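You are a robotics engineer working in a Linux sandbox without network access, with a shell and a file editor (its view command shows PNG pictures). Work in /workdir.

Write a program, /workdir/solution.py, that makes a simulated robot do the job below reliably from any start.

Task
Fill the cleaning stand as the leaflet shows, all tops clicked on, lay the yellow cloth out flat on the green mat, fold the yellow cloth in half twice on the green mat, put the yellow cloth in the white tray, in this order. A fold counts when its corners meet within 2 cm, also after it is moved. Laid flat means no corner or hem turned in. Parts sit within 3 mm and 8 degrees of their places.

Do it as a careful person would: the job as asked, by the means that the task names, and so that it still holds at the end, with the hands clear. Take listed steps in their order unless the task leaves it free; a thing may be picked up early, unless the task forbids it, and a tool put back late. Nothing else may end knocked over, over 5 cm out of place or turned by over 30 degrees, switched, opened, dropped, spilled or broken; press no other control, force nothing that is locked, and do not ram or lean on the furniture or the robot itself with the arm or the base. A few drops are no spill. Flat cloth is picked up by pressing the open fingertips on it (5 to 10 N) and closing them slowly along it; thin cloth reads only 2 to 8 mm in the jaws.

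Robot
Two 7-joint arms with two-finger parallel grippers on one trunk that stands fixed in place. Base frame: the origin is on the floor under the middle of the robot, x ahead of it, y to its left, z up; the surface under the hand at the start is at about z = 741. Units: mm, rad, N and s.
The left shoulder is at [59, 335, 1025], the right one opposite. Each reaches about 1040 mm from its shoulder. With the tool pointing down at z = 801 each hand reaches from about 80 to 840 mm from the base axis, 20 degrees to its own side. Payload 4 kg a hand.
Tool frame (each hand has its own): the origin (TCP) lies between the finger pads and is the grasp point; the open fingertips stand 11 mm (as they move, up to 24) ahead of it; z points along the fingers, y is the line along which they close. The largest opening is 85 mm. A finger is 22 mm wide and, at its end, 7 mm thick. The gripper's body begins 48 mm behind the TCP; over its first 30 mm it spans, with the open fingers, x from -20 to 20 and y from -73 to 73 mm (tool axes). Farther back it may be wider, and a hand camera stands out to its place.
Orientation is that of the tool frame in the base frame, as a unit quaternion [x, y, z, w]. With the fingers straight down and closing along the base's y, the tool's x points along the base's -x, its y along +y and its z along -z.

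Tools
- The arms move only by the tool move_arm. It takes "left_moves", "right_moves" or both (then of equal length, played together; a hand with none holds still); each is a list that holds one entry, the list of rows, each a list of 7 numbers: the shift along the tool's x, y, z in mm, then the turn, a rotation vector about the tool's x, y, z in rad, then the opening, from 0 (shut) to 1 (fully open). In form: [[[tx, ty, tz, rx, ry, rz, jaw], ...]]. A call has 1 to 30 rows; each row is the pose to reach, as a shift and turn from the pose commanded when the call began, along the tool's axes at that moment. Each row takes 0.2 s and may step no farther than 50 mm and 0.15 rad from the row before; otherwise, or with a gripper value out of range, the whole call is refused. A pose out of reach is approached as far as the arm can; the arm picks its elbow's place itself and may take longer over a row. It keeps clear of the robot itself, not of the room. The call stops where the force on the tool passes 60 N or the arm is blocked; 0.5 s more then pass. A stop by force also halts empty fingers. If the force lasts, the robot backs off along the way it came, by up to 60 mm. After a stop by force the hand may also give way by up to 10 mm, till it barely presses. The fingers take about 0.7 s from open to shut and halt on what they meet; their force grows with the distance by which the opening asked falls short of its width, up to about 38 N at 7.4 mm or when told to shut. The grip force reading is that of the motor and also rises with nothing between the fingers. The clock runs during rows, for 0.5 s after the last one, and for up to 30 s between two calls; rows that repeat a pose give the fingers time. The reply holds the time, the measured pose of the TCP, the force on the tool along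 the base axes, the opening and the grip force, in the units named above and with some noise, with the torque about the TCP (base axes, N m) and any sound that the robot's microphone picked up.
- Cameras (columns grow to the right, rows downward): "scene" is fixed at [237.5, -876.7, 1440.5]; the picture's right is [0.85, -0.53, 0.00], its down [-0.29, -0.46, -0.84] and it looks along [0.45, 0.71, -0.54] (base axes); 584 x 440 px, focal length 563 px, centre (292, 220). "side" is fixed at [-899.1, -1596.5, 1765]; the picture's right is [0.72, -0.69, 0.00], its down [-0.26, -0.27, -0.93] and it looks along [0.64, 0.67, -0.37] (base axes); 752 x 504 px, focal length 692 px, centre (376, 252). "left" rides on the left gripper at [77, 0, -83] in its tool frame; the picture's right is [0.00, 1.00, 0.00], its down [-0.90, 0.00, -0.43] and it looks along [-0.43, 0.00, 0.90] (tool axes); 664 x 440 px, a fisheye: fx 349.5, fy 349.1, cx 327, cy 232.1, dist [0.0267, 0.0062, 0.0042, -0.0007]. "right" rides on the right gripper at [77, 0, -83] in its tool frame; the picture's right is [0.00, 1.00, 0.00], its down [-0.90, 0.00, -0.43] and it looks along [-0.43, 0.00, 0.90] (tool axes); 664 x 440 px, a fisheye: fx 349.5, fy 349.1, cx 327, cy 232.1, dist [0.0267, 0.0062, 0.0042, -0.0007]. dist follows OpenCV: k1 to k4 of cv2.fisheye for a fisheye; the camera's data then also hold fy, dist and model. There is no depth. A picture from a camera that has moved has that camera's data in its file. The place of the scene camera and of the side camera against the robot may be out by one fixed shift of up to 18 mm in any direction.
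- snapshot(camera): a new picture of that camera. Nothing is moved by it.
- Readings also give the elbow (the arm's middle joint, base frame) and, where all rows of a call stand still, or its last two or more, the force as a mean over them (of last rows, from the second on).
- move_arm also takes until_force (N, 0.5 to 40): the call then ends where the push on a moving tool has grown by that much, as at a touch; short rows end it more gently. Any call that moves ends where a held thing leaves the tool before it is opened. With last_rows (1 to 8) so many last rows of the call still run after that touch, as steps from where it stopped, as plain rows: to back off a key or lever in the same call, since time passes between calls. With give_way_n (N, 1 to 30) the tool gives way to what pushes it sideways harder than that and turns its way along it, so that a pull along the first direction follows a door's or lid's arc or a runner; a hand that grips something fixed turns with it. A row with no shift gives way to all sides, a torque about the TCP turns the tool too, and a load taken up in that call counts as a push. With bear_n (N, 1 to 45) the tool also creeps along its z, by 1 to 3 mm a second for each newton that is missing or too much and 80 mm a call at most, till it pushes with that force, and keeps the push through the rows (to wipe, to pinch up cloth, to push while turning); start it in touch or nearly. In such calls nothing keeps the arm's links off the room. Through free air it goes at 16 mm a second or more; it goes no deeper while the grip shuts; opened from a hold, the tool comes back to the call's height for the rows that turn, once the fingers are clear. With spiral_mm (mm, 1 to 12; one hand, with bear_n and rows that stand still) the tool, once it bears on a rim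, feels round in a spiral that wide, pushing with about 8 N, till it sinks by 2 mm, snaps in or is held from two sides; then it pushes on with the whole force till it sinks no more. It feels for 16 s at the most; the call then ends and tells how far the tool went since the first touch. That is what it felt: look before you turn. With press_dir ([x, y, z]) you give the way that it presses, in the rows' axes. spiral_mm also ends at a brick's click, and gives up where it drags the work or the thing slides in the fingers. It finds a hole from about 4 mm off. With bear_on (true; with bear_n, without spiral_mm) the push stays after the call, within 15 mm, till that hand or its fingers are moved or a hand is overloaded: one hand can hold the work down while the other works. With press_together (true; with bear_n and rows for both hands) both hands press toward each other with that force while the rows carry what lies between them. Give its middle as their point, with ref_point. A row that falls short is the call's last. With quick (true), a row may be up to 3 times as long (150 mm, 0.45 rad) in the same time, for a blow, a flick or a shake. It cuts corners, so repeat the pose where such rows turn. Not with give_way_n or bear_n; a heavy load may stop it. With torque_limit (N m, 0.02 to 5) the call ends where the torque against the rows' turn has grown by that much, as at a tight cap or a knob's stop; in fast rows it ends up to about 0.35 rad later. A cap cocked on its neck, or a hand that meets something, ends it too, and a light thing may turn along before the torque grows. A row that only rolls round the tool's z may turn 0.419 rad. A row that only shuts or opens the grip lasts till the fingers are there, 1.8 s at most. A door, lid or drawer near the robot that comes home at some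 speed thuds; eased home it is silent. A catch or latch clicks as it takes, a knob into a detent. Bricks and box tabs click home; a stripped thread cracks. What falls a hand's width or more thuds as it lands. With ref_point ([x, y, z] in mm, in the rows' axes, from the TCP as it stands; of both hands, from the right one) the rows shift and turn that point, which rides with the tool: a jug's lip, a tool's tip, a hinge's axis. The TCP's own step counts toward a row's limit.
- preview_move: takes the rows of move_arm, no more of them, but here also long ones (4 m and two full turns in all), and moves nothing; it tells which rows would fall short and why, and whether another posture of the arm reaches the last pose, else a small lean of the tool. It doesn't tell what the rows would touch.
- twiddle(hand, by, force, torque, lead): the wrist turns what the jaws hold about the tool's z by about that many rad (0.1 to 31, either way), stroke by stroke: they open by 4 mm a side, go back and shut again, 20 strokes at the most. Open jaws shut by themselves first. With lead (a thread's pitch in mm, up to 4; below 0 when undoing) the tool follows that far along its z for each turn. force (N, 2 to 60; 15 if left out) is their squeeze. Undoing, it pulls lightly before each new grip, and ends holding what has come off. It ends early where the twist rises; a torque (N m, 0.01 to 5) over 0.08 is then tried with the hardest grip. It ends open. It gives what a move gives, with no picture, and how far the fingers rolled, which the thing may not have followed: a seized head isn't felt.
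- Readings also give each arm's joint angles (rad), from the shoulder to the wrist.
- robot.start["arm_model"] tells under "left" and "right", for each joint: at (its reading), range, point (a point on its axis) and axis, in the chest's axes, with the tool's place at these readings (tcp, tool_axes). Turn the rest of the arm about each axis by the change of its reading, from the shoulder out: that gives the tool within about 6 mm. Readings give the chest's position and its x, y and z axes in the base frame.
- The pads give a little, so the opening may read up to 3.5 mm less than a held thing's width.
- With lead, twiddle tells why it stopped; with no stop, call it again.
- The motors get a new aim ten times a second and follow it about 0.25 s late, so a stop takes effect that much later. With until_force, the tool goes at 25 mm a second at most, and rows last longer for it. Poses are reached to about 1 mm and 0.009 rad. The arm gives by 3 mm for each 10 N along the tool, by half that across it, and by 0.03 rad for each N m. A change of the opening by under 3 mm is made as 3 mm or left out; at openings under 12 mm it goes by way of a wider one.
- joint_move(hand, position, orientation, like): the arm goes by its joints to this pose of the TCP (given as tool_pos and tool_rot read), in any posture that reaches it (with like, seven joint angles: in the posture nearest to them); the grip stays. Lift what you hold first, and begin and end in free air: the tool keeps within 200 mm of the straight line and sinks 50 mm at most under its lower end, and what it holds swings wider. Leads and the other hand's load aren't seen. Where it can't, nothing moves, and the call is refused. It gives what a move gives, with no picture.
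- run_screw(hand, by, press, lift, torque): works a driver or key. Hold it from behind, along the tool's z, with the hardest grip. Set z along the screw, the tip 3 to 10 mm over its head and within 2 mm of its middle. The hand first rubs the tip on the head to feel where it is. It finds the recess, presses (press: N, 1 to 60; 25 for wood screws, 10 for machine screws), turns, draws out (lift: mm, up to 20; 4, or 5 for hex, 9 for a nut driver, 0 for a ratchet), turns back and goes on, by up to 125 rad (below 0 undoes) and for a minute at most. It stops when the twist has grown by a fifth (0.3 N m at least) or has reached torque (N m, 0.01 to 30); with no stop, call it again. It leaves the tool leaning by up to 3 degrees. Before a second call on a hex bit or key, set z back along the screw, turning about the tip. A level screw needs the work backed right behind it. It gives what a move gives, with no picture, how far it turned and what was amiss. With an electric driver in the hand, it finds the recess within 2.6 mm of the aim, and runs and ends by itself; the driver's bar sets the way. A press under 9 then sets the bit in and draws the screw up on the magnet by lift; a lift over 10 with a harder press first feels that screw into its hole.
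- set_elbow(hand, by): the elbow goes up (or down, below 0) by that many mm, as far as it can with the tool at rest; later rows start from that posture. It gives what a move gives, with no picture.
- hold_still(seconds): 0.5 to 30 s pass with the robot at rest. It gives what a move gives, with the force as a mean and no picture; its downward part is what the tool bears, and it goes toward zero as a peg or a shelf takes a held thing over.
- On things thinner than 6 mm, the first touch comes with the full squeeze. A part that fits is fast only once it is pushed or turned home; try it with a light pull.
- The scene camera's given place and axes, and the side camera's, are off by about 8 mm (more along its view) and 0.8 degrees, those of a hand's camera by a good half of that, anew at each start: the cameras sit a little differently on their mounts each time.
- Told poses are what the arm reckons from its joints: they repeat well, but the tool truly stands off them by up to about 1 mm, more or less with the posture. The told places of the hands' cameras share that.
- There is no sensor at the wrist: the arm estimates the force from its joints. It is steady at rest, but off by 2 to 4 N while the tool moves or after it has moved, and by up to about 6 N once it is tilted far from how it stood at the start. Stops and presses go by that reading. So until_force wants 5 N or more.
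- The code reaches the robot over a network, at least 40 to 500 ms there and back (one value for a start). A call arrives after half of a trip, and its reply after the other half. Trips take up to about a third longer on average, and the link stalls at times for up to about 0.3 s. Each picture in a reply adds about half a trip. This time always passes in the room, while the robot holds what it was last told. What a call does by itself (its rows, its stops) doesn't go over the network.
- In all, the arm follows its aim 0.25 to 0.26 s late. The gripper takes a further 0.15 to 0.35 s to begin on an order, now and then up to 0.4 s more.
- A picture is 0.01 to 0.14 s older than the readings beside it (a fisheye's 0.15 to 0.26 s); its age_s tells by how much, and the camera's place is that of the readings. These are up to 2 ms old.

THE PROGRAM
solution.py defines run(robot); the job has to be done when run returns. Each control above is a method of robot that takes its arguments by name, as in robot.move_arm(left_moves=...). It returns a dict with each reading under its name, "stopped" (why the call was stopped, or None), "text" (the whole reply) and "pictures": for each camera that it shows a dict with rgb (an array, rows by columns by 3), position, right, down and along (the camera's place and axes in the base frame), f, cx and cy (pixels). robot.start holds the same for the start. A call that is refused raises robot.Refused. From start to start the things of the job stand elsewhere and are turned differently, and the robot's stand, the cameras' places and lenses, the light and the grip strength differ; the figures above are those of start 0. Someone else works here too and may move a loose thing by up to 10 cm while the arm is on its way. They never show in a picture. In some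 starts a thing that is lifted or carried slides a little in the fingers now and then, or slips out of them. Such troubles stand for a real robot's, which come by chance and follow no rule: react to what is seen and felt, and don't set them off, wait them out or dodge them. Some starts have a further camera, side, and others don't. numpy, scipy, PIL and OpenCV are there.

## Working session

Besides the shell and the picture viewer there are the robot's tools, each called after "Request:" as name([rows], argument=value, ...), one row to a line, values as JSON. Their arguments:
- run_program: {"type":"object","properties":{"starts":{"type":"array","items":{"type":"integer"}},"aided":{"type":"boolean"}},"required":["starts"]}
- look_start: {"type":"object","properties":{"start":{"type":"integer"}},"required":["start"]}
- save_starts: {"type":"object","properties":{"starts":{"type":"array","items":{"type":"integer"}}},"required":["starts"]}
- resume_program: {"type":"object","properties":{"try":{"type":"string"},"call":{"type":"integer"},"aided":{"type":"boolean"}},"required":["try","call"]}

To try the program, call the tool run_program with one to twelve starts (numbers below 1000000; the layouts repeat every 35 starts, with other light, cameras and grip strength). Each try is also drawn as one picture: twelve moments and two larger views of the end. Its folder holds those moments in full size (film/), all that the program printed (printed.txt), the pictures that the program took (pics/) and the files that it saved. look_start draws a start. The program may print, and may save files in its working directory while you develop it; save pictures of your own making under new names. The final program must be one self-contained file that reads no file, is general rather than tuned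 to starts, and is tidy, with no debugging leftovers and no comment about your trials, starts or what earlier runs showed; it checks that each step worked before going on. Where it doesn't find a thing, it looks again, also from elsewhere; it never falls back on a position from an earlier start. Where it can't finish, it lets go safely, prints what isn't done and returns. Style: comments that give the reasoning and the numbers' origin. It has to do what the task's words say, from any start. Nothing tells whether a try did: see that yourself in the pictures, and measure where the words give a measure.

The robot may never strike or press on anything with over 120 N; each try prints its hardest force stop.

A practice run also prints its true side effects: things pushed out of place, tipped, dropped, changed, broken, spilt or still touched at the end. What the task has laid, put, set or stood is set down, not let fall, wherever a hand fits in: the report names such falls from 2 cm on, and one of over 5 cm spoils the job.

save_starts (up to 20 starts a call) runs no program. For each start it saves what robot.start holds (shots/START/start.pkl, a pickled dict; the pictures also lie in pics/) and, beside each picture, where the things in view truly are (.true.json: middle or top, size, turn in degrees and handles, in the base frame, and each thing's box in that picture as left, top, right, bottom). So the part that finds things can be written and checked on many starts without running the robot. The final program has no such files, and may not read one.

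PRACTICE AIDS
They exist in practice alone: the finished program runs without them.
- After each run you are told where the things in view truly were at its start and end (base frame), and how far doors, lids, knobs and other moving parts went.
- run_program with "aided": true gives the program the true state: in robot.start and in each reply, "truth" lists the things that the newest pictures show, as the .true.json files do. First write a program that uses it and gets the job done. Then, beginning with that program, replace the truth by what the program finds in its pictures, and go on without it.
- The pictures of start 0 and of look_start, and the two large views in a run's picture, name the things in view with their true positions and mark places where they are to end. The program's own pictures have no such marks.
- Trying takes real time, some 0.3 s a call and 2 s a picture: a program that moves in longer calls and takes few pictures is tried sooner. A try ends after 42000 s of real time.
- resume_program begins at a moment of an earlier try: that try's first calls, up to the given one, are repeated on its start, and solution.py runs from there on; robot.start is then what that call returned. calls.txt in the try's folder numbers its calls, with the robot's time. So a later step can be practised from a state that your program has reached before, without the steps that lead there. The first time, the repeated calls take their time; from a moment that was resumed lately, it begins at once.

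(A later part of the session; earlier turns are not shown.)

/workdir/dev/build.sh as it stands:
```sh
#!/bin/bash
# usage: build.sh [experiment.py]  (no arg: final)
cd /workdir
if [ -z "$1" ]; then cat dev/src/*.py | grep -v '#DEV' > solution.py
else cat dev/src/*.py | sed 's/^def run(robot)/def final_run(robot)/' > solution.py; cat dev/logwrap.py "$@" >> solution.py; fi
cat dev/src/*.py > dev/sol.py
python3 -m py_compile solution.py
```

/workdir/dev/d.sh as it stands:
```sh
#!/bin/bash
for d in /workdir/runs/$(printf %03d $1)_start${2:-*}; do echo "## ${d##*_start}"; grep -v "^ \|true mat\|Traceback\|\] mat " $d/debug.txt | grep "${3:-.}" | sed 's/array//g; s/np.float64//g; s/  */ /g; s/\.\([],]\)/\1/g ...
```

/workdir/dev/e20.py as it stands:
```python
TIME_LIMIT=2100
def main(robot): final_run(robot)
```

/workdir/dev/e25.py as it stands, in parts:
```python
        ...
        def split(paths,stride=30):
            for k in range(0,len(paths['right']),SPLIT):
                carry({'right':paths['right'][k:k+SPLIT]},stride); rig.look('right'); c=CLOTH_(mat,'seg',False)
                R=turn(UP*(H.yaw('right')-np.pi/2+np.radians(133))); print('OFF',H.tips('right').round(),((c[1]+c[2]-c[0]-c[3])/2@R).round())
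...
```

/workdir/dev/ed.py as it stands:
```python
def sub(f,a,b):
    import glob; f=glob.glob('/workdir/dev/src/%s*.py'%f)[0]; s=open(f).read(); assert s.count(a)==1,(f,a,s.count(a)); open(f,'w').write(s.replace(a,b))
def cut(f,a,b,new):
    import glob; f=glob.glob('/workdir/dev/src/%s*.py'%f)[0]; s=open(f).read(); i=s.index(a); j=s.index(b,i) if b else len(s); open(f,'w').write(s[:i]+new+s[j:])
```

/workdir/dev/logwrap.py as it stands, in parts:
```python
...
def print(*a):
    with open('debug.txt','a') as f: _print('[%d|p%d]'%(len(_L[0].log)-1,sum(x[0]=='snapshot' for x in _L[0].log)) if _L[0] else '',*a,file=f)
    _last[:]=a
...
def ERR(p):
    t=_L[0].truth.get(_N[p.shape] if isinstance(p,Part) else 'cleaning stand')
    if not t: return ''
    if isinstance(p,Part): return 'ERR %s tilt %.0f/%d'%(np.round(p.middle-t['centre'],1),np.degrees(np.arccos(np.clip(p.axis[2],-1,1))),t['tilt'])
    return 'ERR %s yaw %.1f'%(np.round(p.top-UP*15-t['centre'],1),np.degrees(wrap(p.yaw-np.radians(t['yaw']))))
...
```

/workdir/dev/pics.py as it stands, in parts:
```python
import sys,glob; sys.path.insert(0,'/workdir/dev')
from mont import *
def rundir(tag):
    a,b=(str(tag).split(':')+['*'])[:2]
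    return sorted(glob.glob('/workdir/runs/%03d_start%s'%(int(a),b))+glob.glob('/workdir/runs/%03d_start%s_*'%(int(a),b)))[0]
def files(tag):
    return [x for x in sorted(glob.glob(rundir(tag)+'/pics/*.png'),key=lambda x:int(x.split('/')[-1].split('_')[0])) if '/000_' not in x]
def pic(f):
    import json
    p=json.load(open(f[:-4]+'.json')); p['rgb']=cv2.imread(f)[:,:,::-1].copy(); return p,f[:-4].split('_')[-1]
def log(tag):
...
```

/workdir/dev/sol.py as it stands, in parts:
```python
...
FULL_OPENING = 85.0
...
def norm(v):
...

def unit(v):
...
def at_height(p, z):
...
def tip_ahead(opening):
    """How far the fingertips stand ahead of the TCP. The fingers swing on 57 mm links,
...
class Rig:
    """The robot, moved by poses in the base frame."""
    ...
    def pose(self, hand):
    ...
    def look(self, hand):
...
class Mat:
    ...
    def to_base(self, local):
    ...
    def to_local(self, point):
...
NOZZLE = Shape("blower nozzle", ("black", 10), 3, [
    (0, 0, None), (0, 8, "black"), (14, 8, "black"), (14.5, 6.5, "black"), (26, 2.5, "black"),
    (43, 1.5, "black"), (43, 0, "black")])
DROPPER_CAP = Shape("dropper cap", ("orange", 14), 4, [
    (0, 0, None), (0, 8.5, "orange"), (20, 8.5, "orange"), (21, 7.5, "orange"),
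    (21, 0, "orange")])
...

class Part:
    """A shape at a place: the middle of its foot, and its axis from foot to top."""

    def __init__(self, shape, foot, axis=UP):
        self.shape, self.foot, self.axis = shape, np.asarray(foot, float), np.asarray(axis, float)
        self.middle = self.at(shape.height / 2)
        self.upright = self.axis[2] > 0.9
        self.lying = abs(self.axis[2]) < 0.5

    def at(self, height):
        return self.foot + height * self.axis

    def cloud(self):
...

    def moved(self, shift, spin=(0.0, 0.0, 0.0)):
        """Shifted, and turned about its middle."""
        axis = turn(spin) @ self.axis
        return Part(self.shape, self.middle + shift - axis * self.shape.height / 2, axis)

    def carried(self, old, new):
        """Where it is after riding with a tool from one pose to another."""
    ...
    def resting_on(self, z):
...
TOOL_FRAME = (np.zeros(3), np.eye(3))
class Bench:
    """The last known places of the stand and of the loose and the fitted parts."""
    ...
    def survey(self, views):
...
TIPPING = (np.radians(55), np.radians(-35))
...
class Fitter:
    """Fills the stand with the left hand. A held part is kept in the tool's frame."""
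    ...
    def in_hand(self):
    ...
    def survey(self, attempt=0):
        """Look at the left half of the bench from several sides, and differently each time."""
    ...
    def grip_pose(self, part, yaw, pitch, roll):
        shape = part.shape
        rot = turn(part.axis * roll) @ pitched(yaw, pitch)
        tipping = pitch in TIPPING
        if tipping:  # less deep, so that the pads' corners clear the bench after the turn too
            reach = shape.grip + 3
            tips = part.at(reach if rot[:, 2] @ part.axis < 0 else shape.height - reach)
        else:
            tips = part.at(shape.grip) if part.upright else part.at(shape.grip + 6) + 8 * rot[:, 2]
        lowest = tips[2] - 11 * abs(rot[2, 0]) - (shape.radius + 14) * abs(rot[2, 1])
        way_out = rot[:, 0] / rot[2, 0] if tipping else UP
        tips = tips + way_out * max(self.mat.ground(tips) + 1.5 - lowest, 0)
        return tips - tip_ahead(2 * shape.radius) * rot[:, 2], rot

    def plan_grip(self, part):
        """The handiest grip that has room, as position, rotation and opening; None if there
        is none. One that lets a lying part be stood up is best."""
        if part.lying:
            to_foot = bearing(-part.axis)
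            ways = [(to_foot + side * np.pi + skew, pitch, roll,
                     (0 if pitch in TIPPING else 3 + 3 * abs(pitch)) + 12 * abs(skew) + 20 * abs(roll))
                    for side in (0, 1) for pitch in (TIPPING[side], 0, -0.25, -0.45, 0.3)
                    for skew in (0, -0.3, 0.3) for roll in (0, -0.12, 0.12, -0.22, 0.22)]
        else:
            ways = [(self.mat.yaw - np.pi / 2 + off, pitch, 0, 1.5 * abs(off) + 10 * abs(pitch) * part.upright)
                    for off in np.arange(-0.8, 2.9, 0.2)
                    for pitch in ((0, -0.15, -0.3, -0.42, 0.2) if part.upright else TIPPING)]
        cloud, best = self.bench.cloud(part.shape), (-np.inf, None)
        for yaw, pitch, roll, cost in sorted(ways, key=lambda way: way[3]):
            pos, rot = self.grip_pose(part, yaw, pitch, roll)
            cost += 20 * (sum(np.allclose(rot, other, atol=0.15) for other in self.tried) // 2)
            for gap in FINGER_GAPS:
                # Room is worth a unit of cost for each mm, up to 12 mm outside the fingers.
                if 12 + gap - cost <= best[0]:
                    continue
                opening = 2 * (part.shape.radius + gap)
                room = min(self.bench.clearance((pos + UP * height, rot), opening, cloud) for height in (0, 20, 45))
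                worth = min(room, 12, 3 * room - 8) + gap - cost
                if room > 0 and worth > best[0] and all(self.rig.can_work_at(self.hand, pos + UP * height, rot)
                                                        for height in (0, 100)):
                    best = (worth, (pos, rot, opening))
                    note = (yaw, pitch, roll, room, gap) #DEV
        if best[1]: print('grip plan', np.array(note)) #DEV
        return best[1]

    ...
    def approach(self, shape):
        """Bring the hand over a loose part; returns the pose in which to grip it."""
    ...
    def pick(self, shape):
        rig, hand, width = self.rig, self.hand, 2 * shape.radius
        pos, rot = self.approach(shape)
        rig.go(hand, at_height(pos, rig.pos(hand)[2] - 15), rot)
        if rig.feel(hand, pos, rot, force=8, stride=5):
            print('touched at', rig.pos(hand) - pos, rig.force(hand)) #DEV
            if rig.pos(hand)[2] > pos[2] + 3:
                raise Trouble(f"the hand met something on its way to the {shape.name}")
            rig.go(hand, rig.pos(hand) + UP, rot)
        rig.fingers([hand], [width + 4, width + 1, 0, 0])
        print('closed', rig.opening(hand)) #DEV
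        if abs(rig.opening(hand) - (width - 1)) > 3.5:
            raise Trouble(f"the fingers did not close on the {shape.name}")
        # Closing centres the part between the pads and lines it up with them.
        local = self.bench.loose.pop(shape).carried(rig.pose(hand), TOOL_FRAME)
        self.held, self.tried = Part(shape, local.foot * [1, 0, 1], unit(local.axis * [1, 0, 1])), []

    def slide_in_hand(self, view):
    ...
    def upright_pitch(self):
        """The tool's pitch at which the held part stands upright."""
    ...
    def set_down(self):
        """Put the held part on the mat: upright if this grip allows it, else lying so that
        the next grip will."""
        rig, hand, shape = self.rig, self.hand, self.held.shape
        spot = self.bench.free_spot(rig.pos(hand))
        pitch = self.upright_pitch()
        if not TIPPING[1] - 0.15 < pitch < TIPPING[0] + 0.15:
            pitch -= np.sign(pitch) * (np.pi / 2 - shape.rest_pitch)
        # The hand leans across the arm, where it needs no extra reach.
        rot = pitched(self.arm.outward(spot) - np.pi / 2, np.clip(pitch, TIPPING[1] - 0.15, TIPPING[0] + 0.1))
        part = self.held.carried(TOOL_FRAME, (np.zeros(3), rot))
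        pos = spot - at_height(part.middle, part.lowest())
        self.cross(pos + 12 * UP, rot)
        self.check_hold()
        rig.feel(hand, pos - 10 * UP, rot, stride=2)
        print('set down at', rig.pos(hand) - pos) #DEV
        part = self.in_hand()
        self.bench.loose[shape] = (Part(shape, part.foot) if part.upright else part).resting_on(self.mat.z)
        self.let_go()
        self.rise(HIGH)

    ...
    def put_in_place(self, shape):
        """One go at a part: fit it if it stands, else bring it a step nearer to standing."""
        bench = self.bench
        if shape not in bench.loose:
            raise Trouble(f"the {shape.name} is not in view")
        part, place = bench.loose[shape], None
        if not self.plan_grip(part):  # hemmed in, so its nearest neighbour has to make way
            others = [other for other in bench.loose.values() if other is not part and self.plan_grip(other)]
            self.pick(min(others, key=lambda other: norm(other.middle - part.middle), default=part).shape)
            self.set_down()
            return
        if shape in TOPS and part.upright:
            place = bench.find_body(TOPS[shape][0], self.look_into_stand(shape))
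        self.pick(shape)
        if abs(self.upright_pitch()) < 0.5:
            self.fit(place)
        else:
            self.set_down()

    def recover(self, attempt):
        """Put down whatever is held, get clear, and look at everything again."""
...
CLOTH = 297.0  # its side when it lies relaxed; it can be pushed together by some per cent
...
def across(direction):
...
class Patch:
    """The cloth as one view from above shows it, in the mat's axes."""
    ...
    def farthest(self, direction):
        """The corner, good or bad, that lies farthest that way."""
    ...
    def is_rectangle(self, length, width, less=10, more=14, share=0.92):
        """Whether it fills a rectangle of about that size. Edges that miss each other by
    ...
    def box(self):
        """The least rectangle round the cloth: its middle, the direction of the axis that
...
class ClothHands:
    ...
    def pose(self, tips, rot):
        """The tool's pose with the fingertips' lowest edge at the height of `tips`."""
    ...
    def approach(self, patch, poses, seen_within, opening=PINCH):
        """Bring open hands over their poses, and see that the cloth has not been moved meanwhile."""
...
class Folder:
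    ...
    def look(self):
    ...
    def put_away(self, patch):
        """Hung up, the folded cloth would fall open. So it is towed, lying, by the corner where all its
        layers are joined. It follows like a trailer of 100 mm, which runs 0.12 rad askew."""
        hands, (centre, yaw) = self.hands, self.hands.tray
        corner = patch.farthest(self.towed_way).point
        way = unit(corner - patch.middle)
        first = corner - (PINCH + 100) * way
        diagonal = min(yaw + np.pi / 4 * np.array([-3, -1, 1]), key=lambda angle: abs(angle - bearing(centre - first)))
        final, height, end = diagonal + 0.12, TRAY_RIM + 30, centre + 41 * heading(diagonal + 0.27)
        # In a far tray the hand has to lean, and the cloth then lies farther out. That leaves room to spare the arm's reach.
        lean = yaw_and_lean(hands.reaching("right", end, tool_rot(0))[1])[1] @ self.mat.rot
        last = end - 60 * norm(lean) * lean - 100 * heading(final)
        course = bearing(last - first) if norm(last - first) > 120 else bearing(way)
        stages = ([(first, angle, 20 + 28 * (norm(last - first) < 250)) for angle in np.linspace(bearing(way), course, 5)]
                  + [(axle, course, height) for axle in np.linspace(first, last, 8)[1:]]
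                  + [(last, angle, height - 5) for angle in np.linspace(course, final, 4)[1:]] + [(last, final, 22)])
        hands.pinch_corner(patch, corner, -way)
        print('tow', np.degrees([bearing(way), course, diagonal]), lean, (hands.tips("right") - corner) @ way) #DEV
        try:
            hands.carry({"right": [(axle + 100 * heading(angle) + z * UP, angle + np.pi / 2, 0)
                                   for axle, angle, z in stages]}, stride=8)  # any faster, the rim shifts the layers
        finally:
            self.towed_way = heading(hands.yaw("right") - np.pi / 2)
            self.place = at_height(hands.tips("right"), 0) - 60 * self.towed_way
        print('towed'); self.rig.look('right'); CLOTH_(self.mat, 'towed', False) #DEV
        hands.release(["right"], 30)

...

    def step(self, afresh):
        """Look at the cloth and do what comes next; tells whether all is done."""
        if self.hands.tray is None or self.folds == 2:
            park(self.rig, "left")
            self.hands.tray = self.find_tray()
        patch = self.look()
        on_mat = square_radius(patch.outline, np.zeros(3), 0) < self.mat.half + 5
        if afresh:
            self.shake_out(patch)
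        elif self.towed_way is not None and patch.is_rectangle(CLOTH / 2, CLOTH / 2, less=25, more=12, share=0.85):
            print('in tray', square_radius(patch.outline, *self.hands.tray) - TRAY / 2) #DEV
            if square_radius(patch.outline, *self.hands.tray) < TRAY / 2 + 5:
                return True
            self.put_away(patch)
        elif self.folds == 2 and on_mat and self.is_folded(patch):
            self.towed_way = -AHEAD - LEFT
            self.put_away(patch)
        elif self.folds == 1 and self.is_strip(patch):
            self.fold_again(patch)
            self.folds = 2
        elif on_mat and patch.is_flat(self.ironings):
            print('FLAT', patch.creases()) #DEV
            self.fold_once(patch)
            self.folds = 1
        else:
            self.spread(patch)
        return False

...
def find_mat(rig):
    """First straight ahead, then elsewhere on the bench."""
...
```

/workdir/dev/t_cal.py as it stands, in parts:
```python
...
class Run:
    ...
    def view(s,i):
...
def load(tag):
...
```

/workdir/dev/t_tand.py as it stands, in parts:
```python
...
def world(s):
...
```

```bash
cd /workdir/dev; python3 - <<'E'
from ed import *
sub('80','end - 60 * norm(lean)','end - 50 * norm(lean)')
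sub('40','''    def moved(self, shift''','''    def endwise(self, rot):
        """Whether the fingers of a tool with these axes close on its ends."""
        return abs(rot[:, 1] @ self.axis) > 0.7

    def width(self, rot):
        return self.shape.height if self.endwise(rot) else 2 * self.shape.radius

    def moved(self, shift''')
sub('60','''        else:
            tips = part.at(shape.grip) if part.upright else part.at(shape.grip + 6) + 8 * rot[:, 2]
''','''        elif part.upright:
            tips = part.at(shape.grip)
        else:
            tips = (part.middle if part.endwise(rot) else part.at(shape.grip + 6)) + 8 * rot[:, 2]
''')
sub('60','tip_ahead(2 * shape.radius) * rot[:, 2], rot','tip_ahead(part.width(rot)) * rot[:, 2], rot')
sub('60','''is none. One that lets a lying part be stood up is best."""''','''is none. One that lets a lying part be stood up is best; one by its ends only gets it out."""''')
sub('60','''(TIPPING[side], 0, -0.25, -0.45, 0.3)
                    for skew in (0, -0.3, 0.3) for roll in (0, -0.12, 0.12, -0.22, 0.22)]
''','''(TIPPING[side], 0, -0.25, -0.45, 0.3, 0.55, 0.75)
                    for skew in (0, -0.3, 0.3) for roll in (0, -0.12, 0.12, -0.22, 0.22)]
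            ways += [(to_foot + side * np.pi / 2, pitch, 0, 16 + 5 * abs(pitch))
                     for side in (-1, 1) for pitch in (0, -0.15, -0.3, -0.45, 0.3, 0.55)]
''')
sub('60','opening = 2 * (part.shape.radius + gap)','opening = part.width(rot) + 2 * gap')
sub('60','''                if 12 + gap - cost <= best[0]:
                    continue
                opening = part.width(rot) + 2 * gap
''','''                opening = part.width(rot) + 2 * gap
                if 12 + gap - cost <= best[0] or opening > FULL_OPENING:
                    continue
''')
sub('60','''        rig, hand, width = self.rig, self.hand, 2 * shape.radius
        pos, rot = self.approach(shape)
''','''        rig, hand = self.rig, self.hand
        pos, rot = self.approach(shape)
        width, endwise = self.bench.loose[shape].width(rot), self.bench.loose[shape].endwise(rot)
''')
sub('60','if abs(rig.opening(hand) - (width - 1)) > 3.5:','if not min(width, 2 * shape.radius) - 4.5 < rig.opening(hand) < width + 2.5:')
sub('60','''        # Closing centres the part between the pads and lines it up with them.
        local = self.bench.loose.pop(shape).carried(rig.pose(hand), TOOL_FRAME)
        self.held, self.tried = Part(shape, local.foot * [1, 0, 1], unit(local.axis * [1, 0, 1])), []
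''','''        self.held, self.tried = self.bench.loose.pop(shape).carried(rig.pose(hand), TOOL_FRAME), []
        if not endwise:  # closing centres the part between the pads and lines it up with them
            self.held = Part(shape, self.held.foot * [1, 0, 1], unit(self.held.axis * [1, 0, 1]))
''')
sub('60','''        pitch = self.upright_pitch()
        if not TIP''','''        pitch = 0.0 if self.held.endwise(np.eye(3)) else self.upright_pitch()
        if not TIP''')
sub('60','if abs(self.upright_pitch()) < 0.5:','if self.in_hand().upright:')
sub('40','''axis])



class Part''','''axis])


class Part''')
E
cd ..; dev/build.sh dev/e20.py; cd dev; cat > t_grip3.py <<'E'
from t_grip2 import *
import sol
for s,sh,p,a in [(30,NOZZLE,(175,479),(-1,0)),(2,NOZZLE,(-44,520),(-1,0)),(3,DROPPER_CAP,(-93,501),(-.9,-.4)),(4,DROPPER_CAP,(41,520),(1,0)),(7,NOZZLE,(-220,497),(-.8,-.7)),(9,DROPPER_CAP,(49,516),(.9,.4)),(15,DROPPER_CAP,(-203,499),(-1,-.3)),(16,DROPPER_CAP,(188,217),(.3,-.9)),(21,DROPPER_CAP,(-34,517),(-.9,.5)),(26,NOZZLE,(-96,505),(-.9,-.4)),(27,DROPPER_CAP,(-213,500),(1,.3)),(30,NOZZLE,(182,343),(-.7,.7)),(34,NOZZLE,(16,286),(.1,-1))]:
    rig,mat,H=world(s); B=H.bench; B.fitted-={sh,NOZZLE}; ax=mat.rot@unit([*a,0]); P=Part(sh,mat.to_base([*p,0])-ax*sh.height/2,ax).resting_on(mat.bench_z); B.loose={sh:P}
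    sol.print=lambda *a:print(*a,end=' '); np.set_printoptions(precision=2)
    g=Fitter(rig,B).plan_grip(P); print(s,p,g and P.endwise(g[1]))
E
python3 t_grip3.py
```

```text
grip plan [ 0.03  0.55 -0.12  9.6   7.  ] 30 (175, 479) False
grip plan [-1.48 -0.45  0.   18.7   7.  ] 2 (-44, 520) True
grip plan [ 0.81  0.55 -0.22 16.38  7.  ] 3 (-93, 501) False
4 (41, 520) None
grip plan [ 0.91  0.55 -0.22 20.84  7.  ] 7 (-220, 497) False
grip plan [0.74 0.75 0.12 1.38 7.  ] 9 (49, 516) False
grip plan [-1.28 -0.3   0.   23.6   7.  ] 15 (-203, 499) True
grip plan [0.25 0.55 0.   2.69 7.  ] 16 (188, 217) True
grip plan [ 2.4   0.55 -0.22  4.92  7.  ] 21 (-34, 517) False
grip plan [ 0.61  0.75 -0.22 13.11  7.  ] 26 (-96, 505) False
grip plan [-1.26 -0.3   0.   22.6   7.  ] 27 (-213, 500) True
grip plan [-0.45  0.3  -0.22  0.06  3.5 ] 30 (182, 343) False
grip plan [ 0.19  0.    0.   11.05  7.  ] 34 (16, 286) True
```

```bash
cd /workdir; cat > dev/e28.py <<'E'
def main(robot):
    rig=Rig(robot); B=Bench(find_mat(rig)); F=Fitter(rig,B); F.survey(); gp=F.grip_pose
    for sh in (DROPPER_CAP,NOZZLE):
        for want in ((0,-0.15,0.3),(-0.45,),(0.55,)):
            def forced(part,yaw,pitch,roll):
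                pos,rot=gp(part,yaw,pitch,roll); return (pos if part.endwise(rot) and pitch in want else pos+[0,2000,0]),rot
            F.grip_pose=forced
            try: F.put_in_place(sh); rig.look('left'); print('RESULT',sh.name,want,ERR(B.loose[sh]))
            except Trouble as t: print('TROUBLE',sh.name,want,t); F.grip_pose=gp; F.recover(1)
E
dev/build.sh dev/e28.py
```

```text
(no output)
```

Request:
run_program(starts=[9,32], aided=true)

```text
start 9: the program ran to its end; ended at 390 s after 150 calls; force stops 0; side effects: none; picture: runs/087_start9/film.png
truly, at the start (base frame, mm): screen spray bottle middle [533.0, 370.0, 784.0], turned 117.0 degrees; dust blower bulb middle [562.0, 461.0, 780.0], turned 165.0 degrees; glue remover bottle middle [540.0, 229.0, 773.0], turned 165.0 degrees; swab tube middle [591.0, 222.0, 776.0], turned -89.0 degrees; lens brush middle [476.0, 279.0, 774.0], turned -113.0 degrees; spray cap middle [591.0, 352.0, 752.0], turned -99.0 degrees; blower nozzle middle [464.0, 436.0, 747.0], turned -171.0 degrees; dropper cap middle [566.0, 522.0, 748.0], turned -71.0 degrees; swab cap middle [548.0, 280.0, 748.0], turned -37.0 degrees; yellow cloth middle [530.0, -365.0, 758.0], its own corners [[615.0, -366.0, 747.0], [562.0, -432.0, 740.0], [451.0, -357.0, 740.0], [530.0, -256.0, 743.0]], 29% lying open; green mat top [620.0, 6.0, 742.0], turned -89.0 degrees; tray top [860.0, -318.0, 743.0], turned -85.0 degrees; cleaning stand middle [683.0, 337.0, 754.0], turned -89.0 degrees
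truly, at the end (base frame, mm): screen spray bottle middle [533.0, 370.0, 784.0], turned 117.0 degrees; dust blower bulb middle [562.0, 461.0, 780.0], turned 165.0 degrees; glue remover bottle middle [540.0, 229.0, 773.0], turned 165.0 degrees; swab tube middle [591.0, 222.0, 776.0], turned -89.0 degrees; lens brush middle [476.0, 279.0, 774.0], turned -113.0 degrees; spray cap middle [591.0, 352.0, 752.0], turned -99.0 degrees; blower nozzle middle [479.0, 18.0, 749.0], turned 53.0 degrees; swab cap middle [548.0, 280.0, 748.0], turned -37.0 degrees; yellow cloth middle [530.0, -365.0, 758.0], its own corners [[615.0, -366.0, 747.0], [562.0, -432.0, 740.0], [451.0, -357.0, 740.0], [530.0, -256.0, 743.0]], 29% lying open; green mat top [620.0, 6.0, 742.0], turned -89.0 degrees; tray top [860.0, -318.0, 743.0], turned -85.0 degrees; teal mailer left inner wall middle [568.0, -607.0, 741.0], turned to 0.0 degrees (shut 90.0, open 0.0); teal mailer left front ear middle [470.0, -693.0, 741.0], turned to -0.0 degrees (shut 90.0, open 0.0); teal mailer left wall top middle [569.0, -645.0, 741.0], turned to 0.0 degrees (shut 90.0, open 0.0); teal mailer left outer wall middle [570.0, -682.0, 741.0], turned to 0.0 degrees (shut 90.0, open 0.0); cleaning stand middle [683.0, 337.0, 754.0], turned -89.0 degrees
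truly, parts that move: teal mailer left inner wall turns from 90 (shut) to 0 (open) degrees: 0 at the start, 0 to 0 on the way, 0 at the end; teal mailer left front ear turns from 90 (shut) to 0 (open) degrees: -0 at the start, -0 to -0 on the way, -0 at the end; teal mailer left wall top turns from 90 (shut) to 0 (open) degrees: 0 at the start, 0 to 0 on the way, 0 at the end; teal mailer left outer wall turns from 90 (shut) to 0 (open) degrees: 0 at the start, 0 to 0 on the way, 0 at the end
real 326 s; RESULT blower nozzle (0.55,) ERR [-1.2 -0.5  0.3] tilt 90/90

start 32: the program ran to its end; ended at 345 s after 140 calls; force stops 0; side effects: none; picture: runs/087_start32/film.png
truly, at the start (base frame, mm): screen spray bottle middle [593.0, 341.0, 787.0], turned 99.0 degrees; dust blower bulb middle [525.0, 439.0, 783.0], turned -130.0 degrees; glue remover bottle middle [457.0, 368.0, 777.0], turned 56.0 degrees; swab tube middle [595.0, 527.0, 780.0], turned -78.0 degrees; lens brush middle [542.0, 376.0, 777.0], turned -104.0 degrees; spray cap middle [526.0, 291.0, 756.0], turned 118.0 degrees; blower nozzle middle [395.0, 513.0, 751.0], turned 133.0 degrees; dropper cap middle [454.0, 299.0, 751.0], turned -128.0 degrees; swab cap middle [536.0, 505.0, 752.0], turned -34.0 degrees; yellow cloth middle [614.0, -365.0, 762.0], its own corners [[692.0, -355.0, 753.0], [657.0, -426.0, 745.0], [547.0, -355.0, 745.0], [625.0, -260.0, 746.0]], 24% lying open; green mat top [661.0, 55.0, 745.0], turned -84.0 degrees; tray top [869.0, -291.0, 747.0], turned -93.0 degrees; cleaning stand middle [694.0, 391.0, 758.0], turned -84.0 degrees
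truly, at the end (base frame, mm): screen spray bottle middle [593.0, 341.0, 787.0], turned 99.0 degrees; dust blower bulb middle [525.0, 439.0, 783.0], turned -130.0 degrees; glue remover bottle middle [457.0, 368.0, 777.0], turned 56.0 degrees; swab tube middle [595.0, 527.0, 780.0], turned -78.0 degrees; lens brush middle [542.0, 376.0, 777.0], turned -104.0 degrees; spray cap middle [526.0, 291.0, 756.0], turned 118.0 degrees; blower nozzle middle [395.0, 513.0, 751.0], turned 133.0 degrees; dropper cap middle [512.0, 131.0, 754.0], turned -115.0 degrees; swab cap middle [536.0, 505.0, 752.0], turned -34.0 degrees; yellow cloth middle [614.0, -365.0, 762.0], its own corners [[692.0, -355.0, 753.0], [657.0, -426.0, 745.0], [547.0, -355.0, 745.0], [625.0, -260.0, 746.0]], 24% lying open; green mat top [661.0, 55.0, 745.0], turned -84.0 degrees; tray top [869.0, -291.0, 747.0], turned -93.0 degrees; cleaning stand middle [694.0, 391.0, 758.0], turned -84.0 degrees; teal mailer left front ear middle [576.0, -654.0, 744.0], turned to -0.0 degrees (shut 90.0, open 0.0); teal mailer left inner wall middle [666.0, -560.0, 744.0], turned to 0.0 degrees (shut 90.0, open 0.0); teal mailer left wall top middle [670.0, -597.0, 744.0], turned to 0.0 degrees (shut 90.0, open 0.0)
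truly, parts that move: teal mailer left front ear turns from 90 (shut) to 0 (open) degrees: -0 at the start, -0 to -0 on the way, -0 at the end; teal mailer left inner wall turns from 90 (shut) to 0 (open) degrees: 0 at the start, 0 to 0 on the way, 0 at the end; teal mailer left wall top turns from 90 (shut) to 0 (open) degrees: 0 at the start, 0 to 0 on the way, 0 at the end; teal mailer left outer wall turns from 90 (shut) to 0 (open) degrees: 0 at the start, 0 to 0 on the way, 0 at the end
real 269 s; RESULT blower nozzle (0.55,) ERR [ 1.3 -0.9 -0.1] tilt 90/90
```

```bash
cd /workdir; dev/d.sh 87 '*' 'RESULT\|TROUBLE\|closed\|set down\|Error' 150; sed -n '273,277p' runs/075_start65/calls.txt; dev/d.sh 75 65 '\] stand' | tail -1
```

```text
## 32
[74|p19] closed 20.9
[77|p19] set down at [-0.45 0.09 -0.24]
[80|p20] RESULT dropper cap (0, -0.15, 0.3) ERR [ 0.6 2.2 -0.6] tilt 90/90
[87|p21] closed 20.9
[89|p21] set down at [-0.01 -0.23 -0.16]
[92|p22] RESULT dropper cap (-0.45,) ERR [ 1.1 1. -0.4] tilt 89/90
[99|p23] closed 20.9
[101|p23] set down at [-0.08 0.21 -0.94]
[104|p24] RESULT dropper cap (0.55,) ERR [-0.9 -2.7 -0.4] tilt 89/90
[111|p25] closed 20.9
[113|p25] set down at [-0.34 0.09 -0.15]
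[116|p26] RESULT blower nozzle (0, -0.15, 0.3) ERR [ 1.3 -0.9 -0.1] tilt 90/90
[123|p27] closed 20.9
[125|p27] set down at [ 0.17 -0.29 0.44]
[128|p28] RESULT blower nozzle (-0.45,) ERR [ 1.3 -0.9 -0.1] tilt 90/90
[135|p29] closed 20.9
[137|p29] set down at [-0.03 0.82 -1.08]
[140|p30] RESULT blower nozzle (0.55,) ERR [ 1.3 -0.9 -0.1] tilt 90/90
## 9
[74|p19] closed 42.0
[76|p19] set down at [-0.48 -0.06 0.13]
[79|p20] RESULT dropper cap (0, -0.15, 0.3) ERR [-0.9 -1.8 -0.2] tilt 90/90
[86|p21] closed 42.0
[88|p21] set down at [ 0.17 -0.33 0.44]
[91|p22] RESULT dropper cap (-0.45,) ERR [-0.9 -1.8 -0.2] tilt 90/90
[98|p23] closed 42.0
[100|p23] set down at [-0.09 -0.38 -0.16]
[103|p24] RESULT dropper cap (0.55,) ERR [-0.9 -1.8 -0.2] tilt 90/90
[107|p25] TROUBLE blower nozzle (0, -0.15, 0.3) the blower nozzle is no longer where it was
[133|p32] closed 42.0
[135|p32] set down at [0.6 0.07 0.43]
[138|p33] RESULT blower nozzle (-0.45,) ERR [ 0.2 -1. 0.5] tilt 89/90
[145|p34] closed 42.0
[147|p34] set down at [ 0.21 0.55 -0.1 ]
[150|p35] RESULT blower nozzle (0.55,) ERR [-1.2 -0.5 0.3] tilt 90/90
273 692.2 s joint_move
274 693.4 s move_arm
275 694.0 s snapshot
276 708.1 s joint_move
277 709.5 s move_arm
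[365|p95] stand 0.7400545 ERR [ 0.4 0.5 -0.1] yaw -1.7
```

```bash
cd /workdir/dev; ./d.sh 87 9 '^\[10[3-7]' 150; cat > t_notch.py <<'E'
from t_cal import *
import re,glob,pickle
sol.print=lambda *a:None
out=[]
for run in sys.argv[1:]:
  for d in sorted(glob.glob('/workdir/runs/%03d_start*'%int(run))):
    r,s=re.findall(r'(\d+)_start(\d+)',d)[0]; tag='%d:%s'%(int(r),s)
    D=open(d+'/debug.txt').read().split('\n')
    for k,l in enumerate(D):
        if '] tow [' not in l: continue
        j=next((i for i in range(k,len(D)) if '] patch' in D[i]),None)
        if not j: continue
        R=load(tag); i=int(re.match(r'\[\d+\|p(\d+)',D[j])[1])-1; P=Patch(R.view(i),R.mat)
        c=R.mat.to_local(np.array(R.tr[i]['yellow cloth']['own_corners'])); S=max(norm(a-b) for a in c for b in c)
        m,way,a,b=P.box(); w=unit(at_height(c.mean(0),0)-m); C=P.farthest(w)
        bc=m+np.sign(w@way)*a/2*way+np.sign(w@across(way))*b/2*across(way)
        out.append((round(S),tag,'flaw %.1f'%C.flaw,'blunt %.0f'%np.linalg.norm(P.outline-bc,axis=1).min(),'%.0f %.0f'%(a,b)))
for o in sorted(out): print(*o,end=' | ')
E
python3 t_notch.py 62 69 74 75 76 77 78 79 80 81 86
```

```text
## 9
[103|p24] RESULT dropper cap (0.55,) ERR [-0.9 -1.8 -0.2] tilt 90/90
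[103|p24] grip plan [-2.11 0. 0. 71.3 7. ]
[103|p24] grip plan [-2.11 0. 0. 71.3 7. ]
[107|p25] sight blower nozzle [28.4 28.4 0. ] share 0.00 ERR [ 38.3 106.9 0.4] tilt 90/90
[107|p25] TROUBLE blower nozzle (0, -0.15, 0.3) the blower nozzle is no longer where it was
6 69:50 flaw 0.3 blunt 7 151 150 | 7 62:38 flaw 0.4 blunt 3 150 151 | 7 62:46 flaw 0.3 blunt 3 152 149 | 7 74:62 flaw 0.2 blunt 2 152 149 | 7 75:93 flaw 0.2 blunt 4 151 149 | 8 62:47 flaw 0.6 blunt 10 154 153 | 8 69:53 flaw 0.4 blunt 3 154 150 | 8 69:54 flaw 0.5 blunt 4 153 151 | 8 75:72 flaw 0.3 blunt 3 150 150 | 8 75:84 flaw 0.4 blunt 4 151 150 | 8 75:87 flaw 0.3 blunt 3 153 151 | 9 62:30 flaw 0.3 blunt 2 150 150 | 9 62:37 flaw 0.3 blunt 6 152 152 | 9 62:40 flaw 0.3 blunt 4 150 152 | 9 69:52 flaw 0.4 blunt 3 152 150 | 9 74:69 flaw 0.3 blunt 3 153 151 | 10 69:51 flaw 0.3 blunt 3 151 149 | 10 69:55 flaw 0.3 blunt 3 151 151 | 10 74:71 flaw 0.3 blunt 3 153 150 | 10 74:77 flaw 0.4 blunt 3 157 151 | 10 74:78 flaw 0.3 blunt 3 155 151 | 10 75:111 flaw 0.4 blunt 5 152 150 | 10 75:99 flaw 0.5 blunt 7 154 151 | 10 86:130 flaw 0.7 blunt 5 155 150 | 11 69:49 flaw 0.5 blunt 4 153 152 | 11 74:67 flaw 0.3 blunt 2 150 152 | 11 75:113 flaw 0.3 blunt 4 151 151 | 12 62:26 flaw 1.0 blunt 7 154 153 | 12 62:48 flaw 0.4 blunt 4 150 148 | 12 74:63 flaw 0.4 blunt 3 151 151 | 12 74:70 flaw 0.3 blunt 3 149 150 | 13 62:45 flaw 0.4 blunt 4 150 151 | 13 75:130 flaw 1.4 blunt 12 156 152 | 14 74:68 flaw 0.5 blunt 3 152 153 | 14 75:91 flaw 0.6 blunt 5 156 152 | 14 79:104 flaw 0.6 blunt 5 154 152 | 15 69:58 flaw 0.8 blunt 5 154 150 | 15 74:64 flaw 1.0 blunt 8 153 152 | 16 76:104 flaw 0.7 blunt 7 153 151 | 16 80:104 flaw 1.2 blunt 7 154 153 | 17 75:73 flaw 2.1 blunt 10 157 150 | 17 77:104 flaw 0.9 blunt 7 154 151 | 21 69:56 flaw 0.6 blunt 5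 152 153 | 21 81:104 flaw 1.3 blunt 8 156 146 | 22 78:104 flaw 1.9 blunt 10 159 150 | 28 75:104 flaw 1.6 blunt 12 158 153 | 34 62:48 flaw 0.5 blunt 5 172 151 | 41 69:60 flaw 1.8 blunt 18 176 157 | 
```

```bash
cd /workdir/dev; python3 - <<'E'
from ed import *
sub('80','''    def step(self, afresh):''','''    def stayed_folded(self, patch):
        """Whether the tow has left the folds whole. Layers that shift by 20 mm make a notch in the open corner."""
        return (patch.is_rectangle(CLOTH / 2, CLOTH / 2, less=25, more=12, share=0.85)
                and patch.farthest(-self.towed_way).flaw < 1.25)

    def step(self, afresh):''')
sub('80','elif self.towed_way is not None and patch.is_rectangle(CLOTH / 2, CLOTH / 2, less=25, more=12, share=0.85):','elif self.towed_way is not None and self.stayed_folded(patch):')
E
cd ..; sed -i 's/2100/2400/' dev/e20.py; dev/build.sh dev/e20.py; cp -r dev/src dev/src_r88
```

```text
(no output)
```

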